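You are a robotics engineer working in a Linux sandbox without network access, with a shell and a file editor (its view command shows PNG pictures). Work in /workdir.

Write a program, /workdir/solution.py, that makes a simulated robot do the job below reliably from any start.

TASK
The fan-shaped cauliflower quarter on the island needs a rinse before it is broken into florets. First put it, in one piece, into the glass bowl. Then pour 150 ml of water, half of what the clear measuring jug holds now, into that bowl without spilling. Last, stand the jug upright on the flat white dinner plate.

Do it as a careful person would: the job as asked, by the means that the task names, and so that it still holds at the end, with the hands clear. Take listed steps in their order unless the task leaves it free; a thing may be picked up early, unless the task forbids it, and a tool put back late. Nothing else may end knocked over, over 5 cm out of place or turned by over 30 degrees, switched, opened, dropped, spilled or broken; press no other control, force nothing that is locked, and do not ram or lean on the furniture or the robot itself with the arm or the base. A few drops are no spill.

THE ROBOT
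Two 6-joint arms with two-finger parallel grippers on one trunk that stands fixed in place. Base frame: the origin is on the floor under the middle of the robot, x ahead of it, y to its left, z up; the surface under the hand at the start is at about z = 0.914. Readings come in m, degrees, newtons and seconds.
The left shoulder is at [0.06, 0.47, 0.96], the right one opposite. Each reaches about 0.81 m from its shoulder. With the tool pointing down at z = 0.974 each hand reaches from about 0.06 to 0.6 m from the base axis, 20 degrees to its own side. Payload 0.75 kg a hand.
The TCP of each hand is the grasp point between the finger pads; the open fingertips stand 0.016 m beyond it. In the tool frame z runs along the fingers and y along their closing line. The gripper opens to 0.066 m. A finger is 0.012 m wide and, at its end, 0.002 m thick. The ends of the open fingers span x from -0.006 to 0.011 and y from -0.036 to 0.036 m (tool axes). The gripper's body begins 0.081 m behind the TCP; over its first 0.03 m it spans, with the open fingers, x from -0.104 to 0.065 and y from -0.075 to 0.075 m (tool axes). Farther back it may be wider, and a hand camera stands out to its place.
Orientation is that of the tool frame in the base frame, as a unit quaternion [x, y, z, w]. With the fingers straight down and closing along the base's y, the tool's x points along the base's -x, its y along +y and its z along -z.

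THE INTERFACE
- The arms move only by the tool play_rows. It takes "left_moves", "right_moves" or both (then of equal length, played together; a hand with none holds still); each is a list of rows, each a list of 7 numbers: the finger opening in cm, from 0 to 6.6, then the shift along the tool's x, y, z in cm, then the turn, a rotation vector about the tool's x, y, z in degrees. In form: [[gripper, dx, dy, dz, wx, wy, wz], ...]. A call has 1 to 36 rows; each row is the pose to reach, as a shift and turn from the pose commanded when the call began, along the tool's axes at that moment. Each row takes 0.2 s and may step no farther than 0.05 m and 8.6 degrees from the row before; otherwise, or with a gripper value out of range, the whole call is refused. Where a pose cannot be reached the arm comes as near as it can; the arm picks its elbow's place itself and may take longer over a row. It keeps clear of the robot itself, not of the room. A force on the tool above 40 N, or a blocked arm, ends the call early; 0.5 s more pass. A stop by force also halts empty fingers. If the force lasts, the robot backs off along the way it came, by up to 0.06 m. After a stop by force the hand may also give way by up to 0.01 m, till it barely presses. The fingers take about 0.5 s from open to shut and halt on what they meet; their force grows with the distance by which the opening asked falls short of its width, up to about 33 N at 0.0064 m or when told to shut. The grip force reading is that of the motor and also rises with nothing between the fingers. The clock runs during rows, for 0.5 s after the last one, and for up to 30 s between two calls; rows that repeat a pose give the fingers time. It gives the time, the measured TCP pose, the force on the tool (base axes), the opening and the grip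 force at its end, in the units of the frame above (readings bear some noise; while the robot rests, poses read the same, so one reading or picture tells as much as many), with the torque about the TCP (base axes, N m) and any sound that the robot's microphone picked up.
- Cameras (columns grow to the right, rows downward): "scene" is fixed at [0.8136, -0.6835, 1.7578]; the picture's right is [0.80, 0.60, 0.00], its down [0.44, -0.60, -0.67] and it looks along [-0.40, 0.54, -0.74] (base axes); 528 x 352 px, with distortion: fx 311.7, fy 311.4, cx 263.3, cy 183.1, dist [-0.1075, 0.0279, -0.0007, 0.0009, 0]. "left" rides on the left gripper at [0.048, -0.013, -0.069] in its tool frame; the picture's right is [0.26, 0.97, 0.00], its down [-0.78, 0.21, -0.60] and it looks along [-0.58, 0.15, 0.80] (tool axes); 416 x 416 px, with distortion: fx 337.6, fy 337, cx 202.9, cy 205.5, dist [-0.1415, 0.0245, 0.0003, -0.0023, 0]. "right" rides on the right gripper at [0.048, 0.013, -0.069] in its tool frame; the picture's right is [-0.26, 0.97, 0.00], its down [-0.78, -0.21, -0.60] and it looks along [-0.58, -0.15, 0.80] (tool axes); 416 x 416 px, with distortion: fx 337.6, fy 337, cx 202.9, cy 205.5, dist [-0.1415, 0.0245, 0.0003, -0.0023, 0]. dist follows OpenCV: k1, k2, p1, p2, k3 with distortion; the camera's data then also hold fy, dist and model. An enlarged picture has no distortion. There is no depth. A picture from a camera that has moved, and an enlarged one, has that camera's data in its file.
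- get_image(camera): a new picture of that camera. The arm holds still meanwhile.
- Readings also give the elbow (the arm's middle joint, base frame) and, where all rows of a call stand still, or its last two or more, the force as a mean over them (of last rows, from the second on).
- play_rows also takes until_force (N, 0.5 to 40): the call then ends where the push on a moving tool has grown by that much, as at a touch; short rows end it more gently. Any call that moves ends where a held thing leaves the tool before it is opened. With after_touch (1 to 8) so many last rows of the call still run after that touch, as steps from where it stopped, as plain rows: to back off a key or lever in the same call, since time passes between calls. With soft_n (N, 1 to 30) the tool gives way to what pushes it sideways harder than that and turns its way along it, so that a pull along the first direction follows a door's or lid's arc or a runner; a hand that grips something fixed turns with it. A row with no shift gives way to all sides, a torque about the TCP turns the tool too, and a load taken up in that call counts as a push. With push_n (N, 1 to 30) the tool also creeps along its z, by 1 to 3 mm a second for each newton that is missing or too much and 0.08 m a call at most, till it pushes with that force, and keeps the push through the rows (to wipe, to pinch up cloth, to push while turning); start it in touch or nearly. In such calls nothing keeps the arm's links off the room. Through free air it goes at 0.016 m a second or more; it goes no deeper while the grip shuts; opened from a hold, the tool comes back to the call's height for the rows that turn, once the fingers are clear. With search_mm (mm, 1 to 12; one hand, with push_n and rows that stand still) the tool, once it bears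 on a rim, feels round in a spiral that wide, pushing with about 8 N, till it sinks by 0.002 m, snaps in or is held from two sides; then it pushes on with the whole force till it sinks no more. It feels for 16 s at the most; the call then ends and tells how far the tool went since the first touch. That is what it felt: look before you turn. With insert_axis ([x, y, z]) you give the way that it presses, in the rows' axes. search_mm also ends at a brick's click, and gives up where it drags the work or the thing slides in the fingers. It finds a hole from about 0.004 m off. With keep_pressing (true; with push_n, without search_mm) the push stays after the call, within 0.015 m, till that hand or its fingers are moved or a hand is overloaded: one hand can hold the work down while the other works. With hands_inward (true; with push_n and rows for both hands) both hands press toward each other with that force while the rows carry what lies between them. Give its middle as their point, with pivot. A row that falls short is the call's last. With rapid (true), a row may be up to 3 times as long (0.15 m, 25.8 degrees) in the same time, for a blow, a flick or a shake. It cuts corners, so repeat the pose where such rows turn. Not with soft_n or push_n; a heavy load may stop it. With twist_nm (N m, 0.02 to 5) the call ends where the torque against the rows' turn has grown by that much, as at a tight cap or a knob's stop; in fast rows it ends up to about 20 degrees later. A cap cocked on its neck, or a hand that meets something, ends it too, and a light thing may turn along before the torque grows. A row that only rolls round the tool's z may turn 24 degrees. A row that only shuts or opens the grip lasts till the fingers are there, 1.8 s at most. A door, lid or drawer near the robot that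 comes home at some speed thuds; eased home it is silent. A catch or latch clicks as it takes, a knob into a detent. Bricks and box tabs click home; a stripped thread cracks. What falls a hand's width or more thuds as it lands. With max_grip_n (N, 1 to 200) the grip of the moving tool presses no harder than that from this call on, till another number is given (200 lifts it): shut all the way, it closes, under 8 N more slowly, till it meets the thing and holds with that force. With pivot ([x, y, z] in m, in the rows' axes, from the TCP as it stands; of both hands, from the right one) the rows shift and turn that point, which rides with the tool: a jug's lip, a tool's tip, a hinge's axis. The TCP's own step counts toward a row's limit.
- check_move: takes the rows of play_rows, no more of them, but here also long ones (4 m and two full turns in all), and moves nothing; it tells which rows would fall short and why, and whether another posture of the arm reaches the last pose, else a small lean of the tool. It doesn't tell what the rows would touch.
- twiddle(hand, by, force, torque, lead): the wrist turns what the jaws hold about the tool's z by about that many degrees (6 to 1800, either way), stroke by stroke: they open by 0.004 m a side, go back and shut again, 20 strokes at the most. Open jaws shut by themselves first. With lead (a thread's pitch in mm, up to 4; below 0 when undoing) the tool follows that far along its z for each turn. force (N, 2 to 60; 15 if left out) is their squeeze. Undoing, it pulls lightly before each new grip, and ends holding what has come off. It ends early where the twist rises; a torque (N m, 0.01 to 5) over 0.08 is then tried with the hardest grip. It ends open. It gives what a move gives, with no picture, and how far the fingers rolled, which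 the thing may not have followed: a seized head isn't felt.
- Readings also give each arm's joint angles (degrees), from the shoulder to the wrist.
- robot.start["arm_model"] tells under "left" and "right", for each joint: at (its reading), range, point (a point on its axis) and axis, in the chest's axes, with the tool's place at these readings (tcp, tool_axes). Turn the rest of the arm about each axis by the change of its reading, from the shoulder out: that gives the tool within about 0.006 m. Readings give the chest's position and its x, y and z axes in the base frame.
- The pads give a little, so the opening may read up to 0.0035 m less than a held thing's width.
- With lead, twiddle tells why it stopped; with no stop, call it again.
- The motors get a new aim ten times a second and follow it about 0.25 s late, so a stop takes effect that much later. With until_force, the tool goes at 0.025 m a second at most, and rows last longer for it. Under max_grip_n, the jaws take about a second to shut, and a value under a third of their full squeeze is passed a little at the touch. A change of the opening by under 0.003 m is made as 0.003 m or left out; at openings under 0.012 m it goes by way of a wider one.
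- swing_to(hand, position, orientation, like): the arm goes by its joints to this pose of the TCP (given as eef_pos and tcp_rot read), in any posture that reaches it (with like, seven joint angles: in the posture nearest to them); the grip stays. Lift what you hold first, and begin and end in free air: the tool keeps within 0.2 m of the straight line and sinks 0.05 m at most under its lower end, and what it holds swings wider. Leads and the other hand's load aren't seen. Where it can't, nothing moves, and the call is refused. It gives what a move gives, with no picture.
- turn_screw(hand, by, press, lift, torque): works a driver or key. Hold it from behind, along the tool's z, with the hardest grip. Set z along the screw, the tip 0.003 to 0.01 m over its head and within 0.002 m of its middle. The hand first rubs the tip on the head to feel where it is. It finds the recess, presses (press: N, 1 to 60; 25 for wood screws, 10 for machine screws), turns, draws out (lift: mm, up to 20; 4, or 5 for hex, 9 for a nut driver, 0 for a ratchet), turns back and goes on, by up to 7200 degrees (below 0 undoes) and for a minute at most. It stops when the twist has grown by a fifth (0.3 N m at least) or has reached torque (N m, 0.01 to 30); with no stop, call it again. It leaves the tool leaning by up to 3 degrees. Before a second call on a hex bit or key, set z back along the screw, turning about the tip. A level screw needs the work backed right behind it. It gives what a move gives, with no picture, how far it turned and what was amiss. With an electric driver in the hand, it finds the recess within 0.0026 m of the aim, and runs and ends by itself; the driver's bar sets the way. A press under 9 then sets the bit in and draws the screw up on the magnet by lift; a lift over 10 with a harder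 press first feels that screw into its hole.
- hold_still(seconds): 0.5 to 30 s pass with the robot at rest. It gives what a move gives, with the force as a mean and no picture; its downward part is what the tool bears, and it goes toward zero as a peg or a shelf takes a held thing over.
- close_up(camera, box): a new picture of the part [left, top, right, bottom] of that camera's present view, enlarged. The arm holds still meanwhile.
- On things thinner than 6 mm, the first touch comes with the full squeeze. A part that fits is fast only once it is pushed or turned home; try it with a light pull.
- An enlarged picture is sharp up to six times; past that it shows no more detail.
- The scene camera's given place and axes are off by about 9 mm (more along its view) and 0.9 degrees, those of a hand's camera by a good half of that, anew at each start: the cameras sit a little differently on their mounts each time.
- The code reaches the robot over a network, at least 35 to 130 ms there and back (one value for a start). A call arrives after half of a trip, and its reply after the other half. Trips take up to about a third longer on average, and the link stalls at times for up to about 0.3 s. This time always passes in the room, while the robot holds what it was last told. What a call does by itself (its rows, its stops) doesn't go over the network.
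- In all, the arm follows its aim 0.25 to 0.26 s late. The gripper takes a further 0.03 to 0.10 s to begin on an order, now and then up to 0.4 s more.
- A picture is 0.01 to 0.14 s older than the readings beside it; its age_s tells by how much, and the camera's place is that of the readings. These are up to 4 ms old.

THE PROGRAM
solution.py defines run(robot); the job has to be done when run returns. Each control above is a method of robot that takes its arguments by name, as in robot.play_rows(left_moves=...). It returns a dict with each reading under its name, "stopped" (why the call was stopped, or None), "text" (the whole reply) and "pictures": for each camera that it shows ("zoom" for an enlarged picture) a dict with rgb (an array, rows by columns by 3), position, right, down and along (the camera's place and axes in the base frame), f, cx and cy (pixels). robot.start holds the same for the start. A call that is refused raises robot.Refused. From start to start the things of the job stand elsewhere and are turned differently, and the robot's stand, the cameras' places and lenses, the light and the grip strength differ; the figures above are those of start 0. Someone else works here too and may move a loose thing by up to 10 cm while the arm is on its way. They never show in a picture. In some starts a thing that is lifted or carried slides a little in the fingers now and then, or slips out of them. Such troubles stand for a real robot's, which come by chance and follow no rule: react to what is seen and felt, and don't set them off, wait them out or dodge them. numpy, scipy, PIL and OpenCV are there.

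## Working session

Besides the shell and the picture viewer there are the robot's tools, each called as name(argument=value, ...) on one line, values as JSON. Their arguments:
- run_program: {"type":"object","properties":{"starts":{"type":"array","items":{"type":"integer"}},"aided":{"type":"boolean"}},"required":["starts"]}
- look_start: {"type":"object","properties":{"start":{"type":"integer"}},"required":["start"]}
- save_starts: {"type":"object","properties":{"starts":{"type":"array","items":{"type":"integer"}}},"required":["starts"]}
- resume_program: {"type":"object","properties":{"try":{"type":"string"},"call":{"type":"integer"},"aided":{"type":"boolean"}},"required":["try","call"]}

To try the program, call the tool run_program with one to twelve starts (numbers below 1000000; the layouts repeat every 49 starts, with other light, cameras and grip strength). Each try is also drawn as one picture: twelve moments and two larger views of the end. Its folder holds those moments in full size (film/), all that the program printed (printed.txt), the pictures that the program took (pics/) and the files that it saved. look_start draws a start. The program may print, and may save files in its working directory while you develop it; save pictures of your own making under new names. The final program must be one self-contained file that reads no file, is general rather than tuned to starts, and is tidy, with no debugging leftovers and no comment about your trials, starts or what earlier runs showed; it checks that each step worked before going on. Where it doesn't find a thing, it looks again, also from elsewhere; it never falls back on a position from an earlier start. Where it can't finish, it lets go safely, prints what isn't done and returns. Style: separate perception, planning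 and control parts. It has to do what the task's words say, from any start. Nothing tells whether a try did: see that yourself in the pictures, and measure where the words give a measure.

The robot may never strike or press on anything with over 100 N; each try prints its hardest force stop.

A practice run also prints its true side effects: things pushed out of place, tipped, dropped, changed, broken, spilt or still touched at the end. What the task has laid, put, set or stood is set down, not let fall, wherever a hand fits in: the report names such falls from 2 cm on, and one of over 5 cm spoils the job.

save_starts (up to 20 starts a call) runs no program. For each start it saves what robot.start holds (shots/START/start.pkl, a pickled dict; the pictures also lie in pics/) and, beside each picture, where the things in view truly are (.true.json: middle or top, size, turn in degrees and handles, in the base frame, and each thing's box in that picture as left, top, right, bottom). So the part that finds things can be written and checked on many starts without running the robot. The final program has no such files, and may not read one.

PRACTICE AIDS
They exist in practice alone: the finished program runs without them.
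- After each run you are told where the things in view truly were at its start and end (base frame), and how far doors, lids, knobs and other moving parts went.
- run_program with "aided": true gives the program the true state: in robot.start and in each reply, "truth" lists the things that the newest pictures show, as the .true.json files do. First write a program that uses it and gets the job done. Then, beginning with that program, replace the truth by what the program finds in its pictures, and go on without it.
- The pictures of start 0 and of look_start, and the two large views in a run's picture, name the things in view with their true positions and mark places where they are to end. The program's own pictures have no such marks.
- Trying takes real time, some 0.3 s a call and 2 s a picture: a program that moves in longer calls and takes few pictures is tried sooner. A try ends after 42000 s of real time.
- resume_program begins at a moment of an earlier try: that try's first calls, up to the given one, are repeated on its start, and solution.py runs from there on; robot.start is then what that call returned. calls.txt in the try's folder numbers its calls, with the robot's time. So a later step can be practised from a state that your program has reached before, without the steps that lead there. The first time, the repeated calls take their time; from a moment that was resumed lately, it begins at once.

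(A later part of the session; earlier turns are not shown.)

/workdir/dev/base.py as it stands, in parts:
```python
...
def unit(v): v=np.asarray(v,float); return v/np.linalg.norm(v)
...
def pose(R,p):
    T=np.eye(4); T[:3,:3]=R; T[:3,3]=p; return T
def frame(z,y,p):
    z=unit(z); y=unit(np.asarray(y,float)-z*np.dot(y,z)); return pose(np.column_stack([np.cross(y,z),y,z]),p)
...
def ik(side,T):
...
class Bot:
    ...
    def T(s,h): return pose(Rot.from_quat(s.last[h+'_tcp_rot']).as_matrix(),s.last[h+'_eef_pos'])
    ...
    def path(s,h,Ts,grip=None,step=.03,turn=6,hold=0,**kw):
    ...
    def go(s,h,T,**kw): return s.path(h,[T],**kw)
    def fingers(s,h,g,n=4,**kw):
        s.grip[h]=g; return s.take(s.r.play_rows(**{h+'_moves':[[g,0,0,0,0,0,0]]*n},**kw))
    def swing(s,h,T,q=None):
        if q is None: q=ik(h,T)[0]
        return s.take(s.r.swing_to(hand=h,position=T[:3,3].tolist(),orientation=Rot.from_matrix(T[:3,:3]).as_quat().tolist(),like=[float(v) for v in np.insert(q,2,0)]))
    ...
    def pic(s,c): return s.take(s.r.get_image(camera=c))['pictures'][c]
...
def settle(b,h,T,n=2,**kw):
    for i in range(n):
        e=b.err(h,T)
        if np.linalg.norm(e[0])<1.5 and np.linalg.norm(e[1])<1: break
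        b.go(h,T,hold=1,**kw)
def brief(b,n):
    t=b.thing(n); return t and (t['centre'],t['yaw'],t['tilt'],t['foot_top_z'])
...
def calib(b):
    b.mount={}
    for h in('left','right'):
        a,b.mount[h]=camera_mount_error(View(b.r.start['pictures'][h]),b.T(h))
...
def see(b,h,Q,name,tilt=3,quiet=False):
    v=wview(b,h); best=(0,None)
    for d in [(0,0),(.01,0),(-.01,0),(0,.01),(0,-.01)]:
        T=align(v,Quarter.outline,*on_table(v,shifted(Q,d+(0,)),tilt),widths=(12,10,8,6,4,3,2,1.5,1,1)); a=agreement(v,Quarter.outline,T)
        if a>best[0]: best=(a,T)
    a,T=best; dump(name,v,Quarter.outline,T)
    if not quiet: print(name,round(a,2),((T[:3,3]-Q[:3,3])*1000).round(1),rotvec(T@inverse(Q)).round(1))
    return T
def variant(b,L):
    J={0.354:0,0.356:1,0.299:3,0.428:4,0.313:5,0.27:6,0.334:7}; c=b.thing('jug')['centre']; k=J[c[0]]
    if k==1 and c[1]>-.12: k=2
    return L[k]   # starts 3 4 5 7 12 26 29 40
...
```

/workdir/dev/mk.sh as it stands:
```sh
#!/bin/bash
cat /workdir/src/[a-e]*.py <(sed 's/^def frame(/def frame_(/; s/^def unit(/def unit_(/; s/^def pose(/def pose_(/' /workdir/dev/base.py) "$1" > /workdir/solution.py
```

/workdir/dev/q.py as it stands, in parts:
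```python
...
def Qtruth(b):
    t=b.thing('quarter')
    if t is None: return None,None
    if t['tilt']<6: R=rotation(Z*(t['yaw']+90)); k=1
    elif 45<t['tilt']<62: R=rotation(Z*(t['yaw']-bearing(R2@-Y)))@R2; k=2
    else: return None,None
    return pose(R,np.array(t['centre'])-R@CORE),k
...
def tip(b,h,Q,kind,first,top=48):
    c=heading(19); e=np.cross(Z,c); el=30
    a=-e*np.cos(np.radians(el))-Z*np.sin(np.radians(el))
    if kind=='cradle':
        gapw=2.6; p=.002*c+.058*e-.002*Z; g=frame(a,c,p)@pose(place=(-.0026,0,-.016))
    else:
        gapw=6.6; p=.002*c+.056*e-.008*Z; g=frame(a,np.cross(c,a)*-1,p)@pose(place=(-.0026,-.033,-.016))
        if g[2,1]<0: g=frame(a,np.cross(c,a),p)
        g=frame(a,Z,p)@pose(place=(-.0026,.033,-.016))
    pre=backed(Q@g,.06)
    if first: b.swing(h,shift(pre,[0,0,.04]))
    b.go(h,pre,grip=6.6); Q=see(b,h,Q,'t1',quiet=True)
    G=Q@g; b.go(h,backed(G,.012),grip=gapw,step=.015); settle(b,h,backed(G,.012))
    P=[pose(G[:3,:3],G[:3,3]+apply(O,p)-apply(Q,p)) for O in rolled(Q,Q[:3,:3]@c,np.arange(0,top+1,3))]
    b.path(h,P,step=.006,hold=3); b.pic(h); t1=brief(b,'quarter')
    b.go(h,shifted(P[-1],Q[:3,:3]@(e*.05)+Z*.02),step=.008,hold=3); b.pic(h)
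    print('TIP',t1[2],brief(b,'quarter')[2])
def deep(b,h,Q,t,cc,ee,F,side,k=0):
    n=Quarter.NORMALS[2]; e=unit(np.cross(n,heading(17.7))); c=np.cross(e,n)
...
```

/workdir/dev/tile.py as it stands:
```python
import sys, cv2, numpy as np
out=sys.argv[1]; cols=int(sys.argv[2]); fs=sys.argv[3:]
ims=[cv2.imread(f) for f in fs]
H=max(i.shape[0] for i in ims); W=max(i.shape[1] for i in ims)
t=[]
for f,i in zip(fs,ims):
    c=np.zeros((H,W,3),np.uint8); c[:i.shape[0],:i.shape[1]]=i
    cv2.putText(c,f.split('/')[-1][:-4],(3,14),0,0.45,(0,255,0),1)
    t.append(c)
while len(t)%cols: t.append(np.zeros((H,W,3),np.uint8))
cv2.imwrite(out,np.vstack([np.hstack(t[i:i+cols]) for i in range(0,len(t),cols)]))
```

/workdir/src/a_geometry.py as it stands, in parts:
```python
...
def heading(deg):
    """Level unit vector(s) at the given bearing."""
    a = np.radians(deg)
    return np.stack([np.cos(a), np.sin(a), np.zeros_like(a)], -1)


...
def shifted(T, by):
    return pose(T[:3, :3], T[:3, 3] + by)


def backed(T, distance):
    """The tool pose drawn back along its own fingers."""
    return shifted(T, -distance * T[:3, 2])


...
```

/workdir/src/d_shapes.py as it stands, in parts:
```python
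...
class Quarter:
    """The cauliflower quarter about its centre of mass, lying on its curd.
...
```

```bash
cd /workdir; cat >> dev/q.py <<'E'
def chin(b,h,Q,cc,ee,t,F,k=0,side=-1):
    n=Quarter.NORMALS[2]; e=unit(np.cross(n,heading(17.7))); c=np.cross(e,n)
    m=n*np.cos(np.radians(t))+c*np.sin(np.radians(t)); g=frame(-e,m*side,cc*c+ee*e+.0125*n)@pose(place=(-.0026,0,-.016))
    pre=backed(Q@g,.06)
    if not ik(h,pre) or not ik(h,Q@g): print('noreach'); return
    b.grip[h]=6.6
    if k==0: b.go(h,shifted(b.T(h),Z*.04)); b.swing(h,pre)
    b.go(h,pre); Q=see(b,h,Q,f'd{k}a',quiet=True)
    pre=backed(Q@g,.025); b.go(h,pre,step=.015); settle(b,h,pre); Q=see(b,h,Q,f'd{k}b',quiet=True)
    G=Q@g; b.go(h,backed(G,.003),step=.006,grip=5.6); settle(b,h,G,2); b.pic(h); t0=brief(b,'quarter')
    b.fingers(h,0,8,max_grip_n=F); w=(b.last[h+'_gripper_width'],b.last[h+'_grip_force']); b.pic(h); t1=brief(b,'quarter')
    top=shifted(G,Z*.035); W=[]; ok=True
    for path,kw in(([top],dict(step=.004,hold=2)),([shifted(top,(-.08,.05,.0)),top],dict(step=.025,hold=3))):
        r=b.path(h,path,**kw); W.append(round(r[h+'_gripper_width']*1000,1))
        if r['stopped'] or W[-1]<22: ok=False; break
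    b.pic(h); print('CHIN',(cc,ee,t,F),t0[1:3],t1[1:3],w,W,'OK' if ok else 'FAIL',brief(b,'quarter')[:3])
    if ok: b.go(h,shifted(G,Z*.014),step=.005)
    b.fingers(h,6.6,4); b.go(h,backed(b.T(h),.06),step=.008); b.pic(h)
E
cat > dev/e8.py <<'E'
def run(robot):
    b=Bot(robot); h='left'; calib(b)
    V=variant(b,[(.002,.048,0,8),(.002,.045,0,8),(.002,.051,0,8),(-.002,.047,0,8),(.006,.047,0,8),(.002,.047,10,8),(.002,.047,0,14),(.002,.042,0,8)])
    Q,p=Qtruth(b)
    if p==1: tip(b,h,Q,'cradle',True); Q,p=Qtruth(b)
    for k in range(2):
        if p==2: chin(b,h,Q,*V,k)
        Q,p=Qtruth(b)
E
cat dev/q.py dev/e8.py > /tmp/e.py; dev/mk.sh /tmp/e.py
```

```text
(no output)
```

run_program(starts=[3,4,5,7,12,26,29,40], aided=true)

```text
start 3: the program ran to its end; ended at 66 s after 48 calls; force stops 0; side effects: none; picture: runs/015_start3/film.png
truly, at the start (base frame, m): cored cauliflower quarter middle [0.456, 0.281, 0.976], turned -90.0 degrees; glass bowl middle [0.409, 0.115, 0.961], turned -90.0 degrees; measuring jug middle [0.354, -0.115, 0.986], turned -64.0 degrees; dinner plate middle [0.36, -0.37, 0.926], turned -90.0 degrees; cauliflower floret middle [0.43, 0.331, 0.968], turned -90.0 degrees; cauliflower floret middle [0.415, 0.306, 0.947], turned -90.0 degrees; cauliflower floret middle [0.419, 0.266, 0.943], turned -90.0 degrees; cauliflower floret middle [0.437, 0.247, 0.954], turned -90.0 degrees; cauliflower floret middle [0.475, 0.279, 0.942], turned -90.0 degrees; cauliflower floret middle [0.485, 0.263, 0.968], turned -90.0 degrees
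truly, at the end (base frame, m): cored cauliflower quarter middle [0.504, 0.227, 0.967], turned -80.0 degrees; glass bowl middle [0.37, 0.081, 0.961], turned -90.0 degrees; measuring jug middle [0.354, -0.115, 0.986], turned -64.0 degrees; dinner plate middle [0.36, -0.37, 0.926], turned -90.0 degrees; cauliflower floret middle [0.471, 0.253, 1.006], turned -80.0 degrees; cauliflower floret middle [0.488, 0.27, 0.973], turned -80.0 degrees; cauliflower floret middle [0.451, 0.242, 0.979], turned -80.0 degrees; cauliflower floret middle [0.504, 0.255, 0.94], turned -81.0 degrees; cauliflower floret middle [0.457, 0.219, 0.945], turned -80.0 degrees; cauliflower floret middle [0.526, 0.233, 0.941], turned -80.0 degrees; cauliflower floret middle [0.481, 0.209, 0.933], turned -80.0 degrees
TIP 53 53
CHIN (0.002, 0.048, 0, 8) (-100.0, 54) (-100.0, 51) (0.0325, 5.0) [31.8, 31.8] OK ([0.478, 0.229, 1.009], -99.0, 53)
CHIN (0.002, 0.048, 0, 8) (-95.0, 52) (-96.0, 50) (0.0322, 5.0) [32.2, 32.2] OK ([0.488, 0.226, 1.011], -93.0, 52)

start 4: the program ran to its end; ended at 73 s after 48 calls; force stops 0; side effects: none; picture: runs/015_start4/film.png
truly, at the start (base frame, m): cored cauliflower quarter middle [0.456, 0.281, 0.976], turned -90.0 degrees; glass bowl middle [0.369, 0.095, 0.961], turned 97.0 degrees; measuring jug middle [0.356, -0.133, 0.986], turned -92.0 degrees; dinner plate middle [0.36, -0.37, 0.926], turned -90.0 degrees; cauliflower floret middle [0.43, 0.331, 0.968], turned -90.0 degrees; cauliflower floret middle [0.415, 0.306, 0.947], turned -90.0 degrees; cauliflower floret middle [0.419, 0.266, 0.943], turned -90.0 degrees; cauliflower floret middle [0.437, 0.247, 0.954], turned -90.0 degrees; cauliflower floret middle [0.485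, 0.263, 0.968], turned -90.0 degrees
truly, at the end (base frame, m): cored cauliflower quarter middle [0.477, 0.245, 0.967], turned -88.0 degrees; glass bowl middle [0.369, 0.095, 0.961], turned 97.0 degrees; measuring jug middle [0.356, -0.133, 0.986], turned -92.0 degrees; dinner plate middle [0.36, -0.37, 0.926], turned -90.0 degrees; cauliflower floret middle [0.449, 0.274, 1.007], turned -88.0 degrees; cauliflower floret middle [0.427, 0.266, 0.98], turned -88.0 degrees; cauliflower floret middle [0.467, 0.289, 0.974], turned -88.0 degrees; cauliflower floret middle [0.43, 0.244, 0.946], turned -88.0 degrees; cauliflower floret middle [0.452, 0.231, 0.933], turned -88.0 degrees
TIP 53 53
CHIN (0.002, 0.045, 0, 8) (-101.0, 56) (-98.0, 52) (0.0486, 6.9) [31.0, 28.8] OK ([0.482, 0.237, 0.997], -101.0, 63)
CHIN (0.002, 0.045, 0, 8) (-94.0, 56) (-91.0, 53) (0.049, 6.8) [29.8, 28.5] OK ([0.481, 0.244, 0.991], -98.0, 62)

start 5: the program ran to its end; ended at 67 s after 48 calls; force stops 0; side effects: none; picture: runs/015_start5/film.png
truly, at the start (base frame, m): cored cauliflower quarter middle [0.456, 0.281, 0.976], turned -90.0 degrees; glass bowl middle [0.434, 0.086, 0.961], turned 96.0 degrees; measuring jug middle [0.356, -0.109, 0.986], turned 2.0 degrees; dinner plate middle [0.36, -0.37, 0.926], turned -90.0 degrees; cauliflower floret middle [0.43, 0.331, 0.968], turned -90.0 degrees; cauliflower floret middle [0.415, 0.306, 0.947], turned -90.0 degrees; cauliflower floret middle [0.46, 0.316, 0.947], turned -90.0 degrees; cauliflower floret middle [0.419, 0.266, 0.943], turned -90.0 degrees; cauliflower floret middle [0.437, 0.247, 0.954], turned -90.0 degrees; cauliflower floret middle [0.475, 0.279, 0.942], turned -90.0 degrees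; cauliflower floret middle [0.485, 0.263, 0.968], turned -90.0 degrees
truly, at the end (base frame, m): cored cauliflower quarter middle [0.49, 0.236, 0.967], turned -90.0 degrees; glass bowl middle [0.434, 0.086, 0.961], turned 96.0 degrees; measuring jug middle [0.356, -0.109, 0.986], turned 2.0 degrees; dinner plate middle [0.36, -0.37, 0.926], turned -90.0 degrees; cauliflower floret middle [0.463, 0.266, 1.007], turned -90.0 degrees; cauliflower floret middle [0.441, 0.259, 0.98], turned -90.0 degrees; cauliflower floret middle [0.482, 0.28, 0.974], turned -90.0 degrees; cauliflower floret middle [0.443, 0.237, 0.946], turned -90.0 degrees; cauliflower floret middle [0.494, 0.264, 0.94], turned -90.0 degrees; cauliflower floret middle [0.514, 0.239, 0.94], turned -90.0 degrees; cauliflower floret middle [0.464, 0.223, 0.933], turned -90.0 degrees
TIP 53 53
CHIN (0.002, 0.051, 0, 8) (-95.0, 53) (-95.0, 53) (0.0321, 5.7) [32.1, 32.1] OK ([0.478, 0.236, 1.01], -95.0, 54)
CHIN (0.002, 0.051, 0, 8) (-95.0, 53) (-94.0, 51) (0.0321, 8.7) [31.5, 31.5] OK ([0.478, 0.235, 1.009], -93.0, 54)

start 7: the program ran to its end; ended at 66 s after 46 calls; force stops 0; side effects: none; picture: runs/015_start7/film.png
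truly, at the start (base frame, m): cored cauliflower quarter middle [0.456, 0.281, 0.976], turned -90.0 degrees; glass bowl middle [0.409, 0.115, 0.961], turned -90.0 degrees; measuring jug middle [0.299, -0.109, 0.986], turned -37.0 degrees; dinner plate middle [0.36, -0.37, 0.926], turned -90.0 degrees; cauliflower floret middle [0.43, 0.331, 0.968], turned -90.0 degrees; cauliflower floret middle [0.415, 0.306, 0.947], turned -90.0 degrees; cauliflower floret middle [0.46, 0.316, 0.947], turned -90.0 degrees; cauliflower floret middle [0.437, 0.247, 0.954], turned -90.0 degrees; cauliflower floret middle [0.475, 0.279, 0.942], turned -90.0 degrees; cauliflower floret middle [0.485, 0.263, 0.968], turned -90.0 degrees; cauliflower crumb middle [0.654, -0.327, 0.994], turned -90.0 degrees
truly, at the end (base frame, m): cored cauliflower quarter middle [0.489, 0.223, 0.967], turned -92.0 degrees; glass bowl middle [0.409, 0.115, 0.961], turned -90.0 degrees; measuring jug middle [0.299, -0.109, 0.986], turned -37.0 degrees; dinner plate middle [0.36, -0.37, 0.926], turned -90.0 degrees; cauliflower floret middle [0.463, 0.254, 1.007], turned -90.0 degrees; cauliflower floret middle [0.44, 0.248, 0.98], turned -92.0 degrees; cauliflower floret middle [0.482, 0.268, 0.974], turned -92.0 degrees; cauliflower floret middle [0.441, 0.226, 0.946], turned -92.0 degrees; cauliflower floret middle [0.493, 0.251, 0.94], turned -92.0 degrees; cauliflower floret middle [0.462, 0.211, 0.933], turned -92.0 degrees; cauliflower floret middle [0.512, 0.225, 0.94], turned -92.0 degrees; cauliflower crumb middle [0.654, -0.327, 0.994], turned -90.0 degrees
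TIP 55 53
CHIN (-0.002, 0.047, 0, 8) (-99.0, 54) (-98.0, 56) (0.0296, 5.8) [28.1, 28.1] OK ([0.481, 0.225, 0.967], -96.0, 53)
CHIN (-0.002, 0.047, 0, 8) (-97.0, 54) (-90.0, 52) (0.0292, 6.1) [27.4, 27.4] OK ([0.488, 0.223, 0.967], -92.0, 53)

start 12: the program ran to its end; ended at 65 s after 48 calls; force stops 0; side effects: floret a1 came off; picture: runs/015_start12/film.png
truly, at the start (base frame, m): cored cauliflower quarter middle [0.456, 0.281, 0.976], turned -90.0 degrees; glass bowl middle [0.409, 0.115, 0.961], turned -90.0 degrees; measuring jug middle [0.428, -0.078, 0.986], turned 10.0 degrees; dinner plate middle [0.36, -0.37, 0.926], turned -90.0 degrees; cauliflower floret middle [0.43, 0.331, 0.968], turned -90.0 degrees; cauliflower floret middle [0.415, 0.306, 0.947], turned -90.0 degrees; cauliflower floret middle [0.46, 0.316, 0.947], turned -90.0 degrees; cauliflower floret middle [0.419, 0.266, 0.943], turned -90.0 degrees; cauliflower floret middle [0.437, 0.247, 0.954], turned -90.0 degrees; cauliflower floret middle [0.475, 0.279, 0.942], turned -90.0 degrees; cauliflower floret middle [0.485, 0.263, 0.968], turned -90.0 degrees
truly, at the end (base frame, m): cored cauliflower quarter middle [0.481, 0.219, 0.967], turned -99.0 degrees; glass bowl middle [0.409, 0.115, 0.961], turned -90.0 degrees; measuring jug middle [0.428, -0.078, 0.986], turned 10.0 degrees; dinner plate middle [0.36, -0.37, 0.926], turned -90.0 degrees; cauliflower floret middle [0.457, 0.256, 1.007], turned -99.0 degrees; cauliflower floret middle [0.48, 0.264, 0.974], turned -99.0 degrees; cauliflower floret middle [0.436, 0.249, 0.98], turned -99.0 degrees; cauliflower floret middle [0.489, 0.246, 0.94], turned -99.0 degrees; cauliflower floret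 middle [0.434, 0.226, 0.946], turned -99.0 degrees; cauliflower floret middle [0.505, 0.218, 0.94], turned -99.0 degrees; cauliflower floret middle [0.454, 0.209, 0.933], turned -99.0 degrees
TIP 53 53
CHIN (0.006, 0.047, 0, 8) (-99.0, 53) (-102.0, 55) (0.0325, 5.0) [31.5, 31.5] OK ([0.479, 0.222, 0.967], -100.0, 53)
CHIN (0.006, 0.047, 0, 8) (-101.0, 54) (-104.0, 58) (0.0322, 5.7) [32.2, 32.2] OK ([0.481, 0.219, 0.967], -99.0, 53)

start 26: the program ran to its end; ended at 70 s after 49 calls; force stops 0; side effects: none; picture: runs/015_start26/film.png
truly, at the start (base frame, m): cored cauliflower quarter middle [0.456, 0.281, 0.976], turned -90.0 degrees; glass bowl middle [0.409, 0.115, 0.961], turned -90.0 degrees; measuring jug middle [0.313, -0.098, 0.986], turned 30.0 degrees; dinner plate middle [0.342, -0.342, 0.926], turned -180.0 degrees; cauliflower floret middle [0.43, 0.331, 0.968], turned -90.0 degrees; cauliflower floret middle [0.415, 0.306, 0.947], turned -90.0 degrees; cauliflower floret middle [0.46, 0.316, 0.947], turned -90.0 degrees; cauliflower floret middle [0.419, 0.266, 0.943], turned -90.0 degrees; cauliflower floret middle [0.437, 0.247, 0.954], turned -90.0 degrees; cauliflower floret middle [0.475, 0.279, 0.942], turned -90.0 degrees; cauliflower floret middle [0.485, 0.263, 0.968], turned -90.0 degrees; cauliflower crumb middle [0.654, -0.327, 0.994], turned -90.0 degrees
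truly, at the end (base frame, m): cored cauliflower quarter middle [0.495, 0.244, 0.967], turned -75.0 degrees; glass bowl middle [0.409, 0.115, 0.961], turned -90.0 degrees; measuring jug middle [0.313, -0.098, 0.986], turned 30.0 degrees; dinner plate middle [0.342, -0.342, 0.926], turned -180.0 degrees; cauliflower floret middle [0.461, 0.267, 1.006], turned -75.0 degrees; cauliflower floret middle [0.476, 0.285, 0.974], turned -75.0 degrees; cauliflower floret middle [0.442, 0.254, 0.98], turned -75.0 degrees; cauliflower floret middle [0.449, 0.232, 0.946], turned -75.0 degrees; cauliflower floret middle [0.493, 0.271, 0.94], turned -76.0 degrees; cauliflower floret middle [0.517, 0.252, 0.941], turned -75.0 degrees; cauliflower floret middle [0.474, 0.224, 0.933], turned -75.0 degrees; cauliflower crumb middle [0.654, -0.327, 0.994], turned -90.0 degrees
TIP 53 53
CHIN (0.002, 0.047, 10, 8) (-101.0, 54) (-94.0, 49) (0.0338, 5.2) [32.5, 32.2] OK ([0.479, 0.235, 1.016], -91.0, 54)
CHIN (0.002, 0.047, 10, 8) (-83.0, 53) (-83.0, 52) (0.0357, 5.6) [32.9, 32.9] OK ([0.489, 0.244, 1.006], -79.0, 56)

start 29: the program ran to its end; ended at 65 s after 48 calls; force stops 0; side effects: none; picture: runs/015_start29/film.png
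truly, at the start (base frame, m): cored cauliflower quarter middle [0.456, 0.281, 0.976], turned -90.0 degrees; glass bowl middle [0.409, 0.115, 0.961], turned -90.0 degrees; measuring jug middle [0.27, -0.122, 0.986], turned 104.0 degrees; dinner plate middle [0.36, -0.37, 0.926], turned -90.0 degrees; cauliflower floret middle [0.43, 0.331, 0.968], turned -90.0 degrees; cauliflower floret middle [0.415, 0.306, 0.947], turned -90.0 degrees; cauliflower floret middle [0.419, 0.266, 0.943], turned -90.0 degrees; cauliflower floret middle [0.437, 0.247, 0.954], turned -90.0 degrees; cauliflower floret middle [0.485, 0.263, 0.968], turned -90.0 degrees; cauliflower crumb middle [0.654, -0.327, 0.994], turned -90.0 degrees
truly, at the end (base frame, m): cored cauliflower quarter middle [0.479, 0.219, 0.967], turned -99.0 degrees; glass bowl middle [0.327, 0.154, 0.961], turned -90.0 degrees; measuring jug middle [0.27, -0.122, 0.986], turned 104.0 degrees; dinner plate middle [0.36, -0.37, 0.926], turned -90.0 degrees; cauliflower floret middle [0.457, 0.253, 1.006], turned -99.0 degrees; cauliflower floret middle [0.478, 0.264, 0.974], turned -99.0 degrees; cauliflower floret middle [0.434, 0.25, 0.98], turned -99.0 degrees; cauliflower floret middle [0.432, 0.227, 0.946], turned -99.0 degrees; cauliflower floret middle [0.451, 0.21, 0.933], turned -99.0 degrees
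TIP 53 53
CHIN (0.002, 0.047, 0, 14) (-102.0, 54) (-104.0, 57) (0.0297, 12.3) [29.7, 29.7] OK ([0.478, 0.223, 0.967], -100.0, 53)
CHIN (0.002, 0.047, 0, 14) (-102.0, 55) (-103.0, 57) (0.0297, 13.4) [29.7, 29.7] OK ([0.479, 0.219, 0.967], -99.0, 53)

start 40: the program ran to its end; ended at 71 s after 47 calls; force stops 0; side effects: none; picture: runs/015_start40/film.png
truly, at the start (base frame, m): cored cauliflower quarter middle [0.456, 0.281, 0.976], turned -90.0 degrees; glass bowl middle [0.446, 0.094, 0.961], turned 87.0 degrees; measuring jug middle [0.334, -0.128, 0.986], turned -168.0 degrees; dinner plate middle [0.36, -0.37, 0.926], turned -90.0 degrees; cauliflower floret middle [0.43, 0.331, 0.968], turned -90.0 degrees; cauliflower floret middle [0.415, 0.306, 0.947], turned -90.0 degrees; cauliflower floret middle [0.419, 0.266, 0.943], turned -90.0 degrees; cauliflower floret middle [0.437, 0.247, 0.954], turned -90.0 degrees; cauliflower floret middle [0.475, 0.279, 0.942], turned -90.0 degrees; cauliflower floret middle [0.485, 0.263, 0.968], turned -90.0 degrees
truly, at the end (base frame, m): cored cauliflower quarter middle [0.493, 0.222, 0.967], turned -94.0 degrees; glass bowl middle [0.446, 0.094, 0.961], turned 87.0 degrees; measuring jug middle [0.334, -0.128, 0.986], turned -168.0 degrees; dinner plate middle [0.36, -0.37, 0.926], turned -90.0 degrees; cauliflower floret middle [0.468, 0.254, 1.006], turned -94.0 degrees; cauliflower floret middle [0.445, 0.249, 0.98], turned -94.0 degrees; cauliflower floret middle [0.488, 0.266, 0.974], turned -94.0 degrees; cauliflower floret middle [0.445, 0.225, 0.946], turned -94.0 degrees; cauliflower floret middle [0.516, 0.222, 0.94], turned -94.0 degrees; cauliflower floret middle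 [0.466, 0.21, 0.933], turned -94.0 degrees
TIP 44 53
CHIN (0.002, 0.042, 0, 8) (-109.0, 56) (-107.0, 49) (0.0386, 6.8) [32.8, 32.8] OK ([0.478, 0.22, 1.003], -107.0, 54)
CHIN (0.002, 0.042, 0, 8) (-103.0, 55) (-101.0, 47) (0.0363, 7.0) [32.3, 32.3] OK ([0.484, 0.223, 1.004], -101.0, 53)
```

```bash
cd /workdir; python3 - <<'E'
import glob,subprocess
fs=[]
for s in (5,7,12,29):
    L=sorted(glob.glob(f'runs/015_start{s}/pics/*_left.png')); print(len(L))
    fs+=[f'runs/015_start{s}/d0b.png',L[6],L[7],L[8]]
subprocess.run(['python3','dev/tile.py','view/a.png','4']+fs)
E
```

```text
16
16
16
16
```

View /workdir/view/a.png

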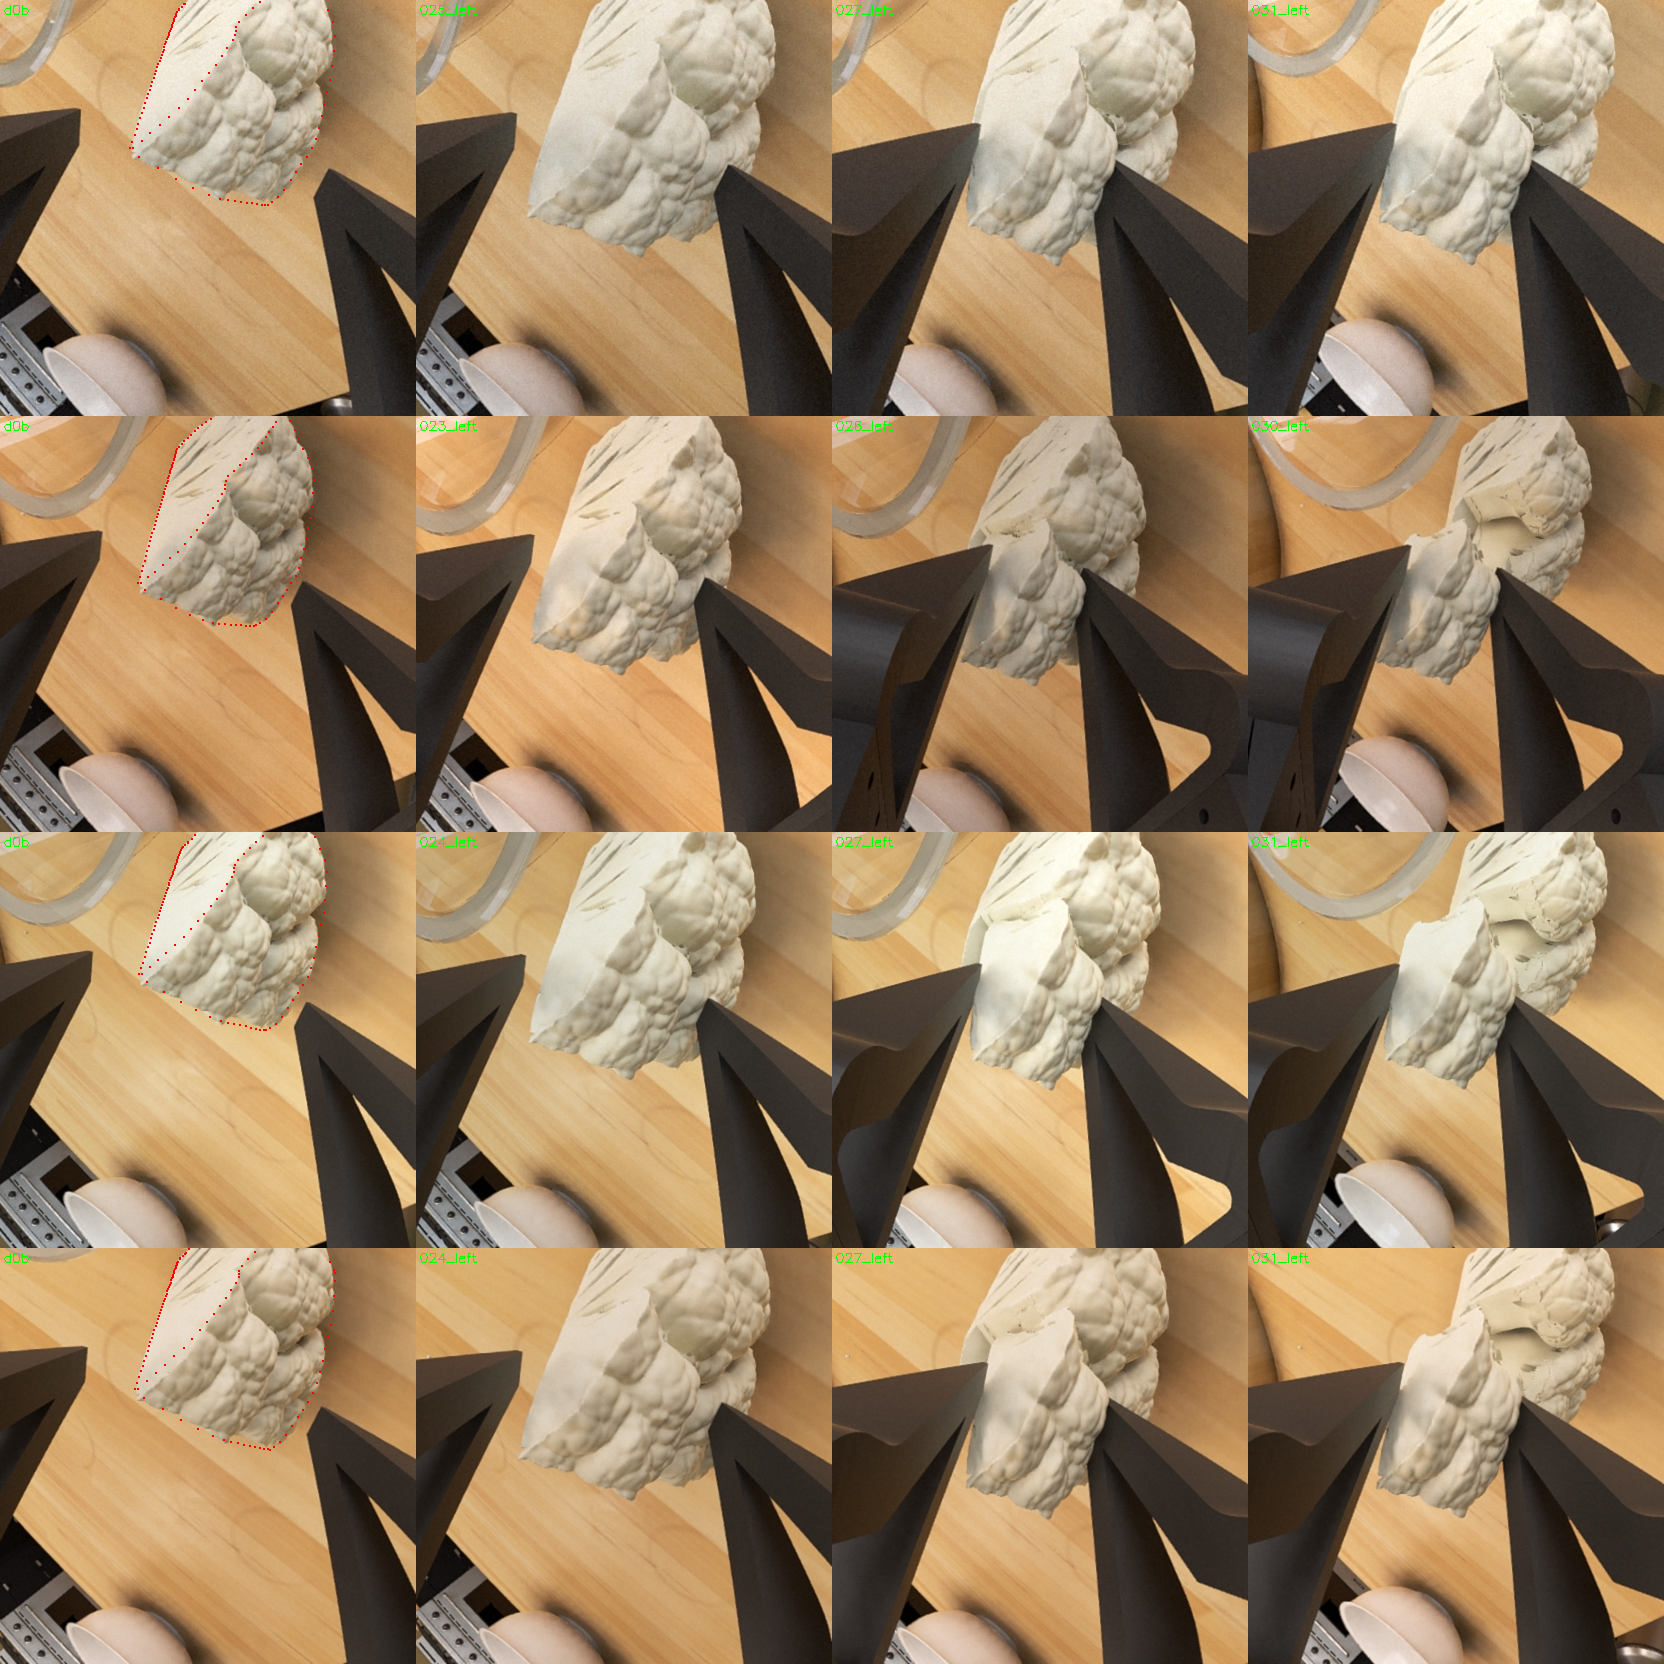

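```bash
cd /workdir; python3 - <<'E'
s=open('dev/q.py').read()
s=s.replace("b.fingers(h,0,8,max_grip_n=F); w=(b.last[h+'_gripper_width'],b.last[h+'_grip_force']); b.pic(h); t1=brief(b,'quarter')\n    top=shifted(G,Z*.035)","b.fingers(h,0,8,max_grip_n=2); w2=(round(b.last[h+'_gripper_width']*1000,1),b.last[h+'_grip_force'])\n    if w2[0]>41: print('CHIN',(cc,ee,t,F),w2,'deep'); b.fingers(h,6.6,3); b.go(h,backed(b.T(h),.06),step=.015); b.pic(h); return True\n    b.fingers(h,0,5,max_grip_n=F); w=(round(b.last[h+'_gripper_width']*1000,1),b.last[h+'_grip_force']); b.pic(h); t1=brief(b,'quarter')\n    top=shifted(G,Z*.035)")
s=s.replace("print('CHIN',(cc,ee,t,F),t0[1:3],t1[1:3],w,W,'OK' if ok else 'FAIL',brief(b,'quarter')[:3])","t2=brief(b,'quarter'); broke=ok and t2[0][2]<.975; print('CHIN',(cc,ee,t,F),t0[2],t1[2],w2,w,W,'BROKE' if broke else 'OK' if ok else 'FAIL',t2[2])")
s=s.replace("if ok: b.go(h,shifted(G,Z*.014),step=.005)\n    b.fingers(h,6.6,4); b.go(h,backed(b.T(h),.06),step=.008); b.pic(h)","if ok: b.go(h,shifted(G,Z*.012),step=.005)\n    b.fingers(h,6.6,4); b.go(h,backed(b.T(h),.06),step=.008); b.pic(h); return not broke")
s=s.replace("    print('TIP',t1[2],brief(b,'quarter')[2])\n","")
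open('dev/q.py','w').write(s)
E
cat > dev/e8.py <<'E'
def run(robot):
    b=Bot(robot); h='left'; calib(b); rng=np.random.default_rng(int(b.scene['rgb'].astype(int).sum()))
    first=True
    for k in range(5):
        Q,p=Qtruth(b)
        if p==1:
            tip(b,h,Q,'cradle',True); Q,p=Qtruth(b); first=True
        if p!=2: break
        V=(int(rng.integers(-3,8))/1000,int(rng.integers(49,61))/1000,int(rng.integers(-6,9)),int(rng.choice([4,5,6,8])))
        if not chin(b,h,Q,*V,0 if first else k+1): break
        first=False
E
cat dev/q.py dev/e8.py > /tmp/e.py; dev/mk.sh /tmp/e.py
```

```text
(no output)
```

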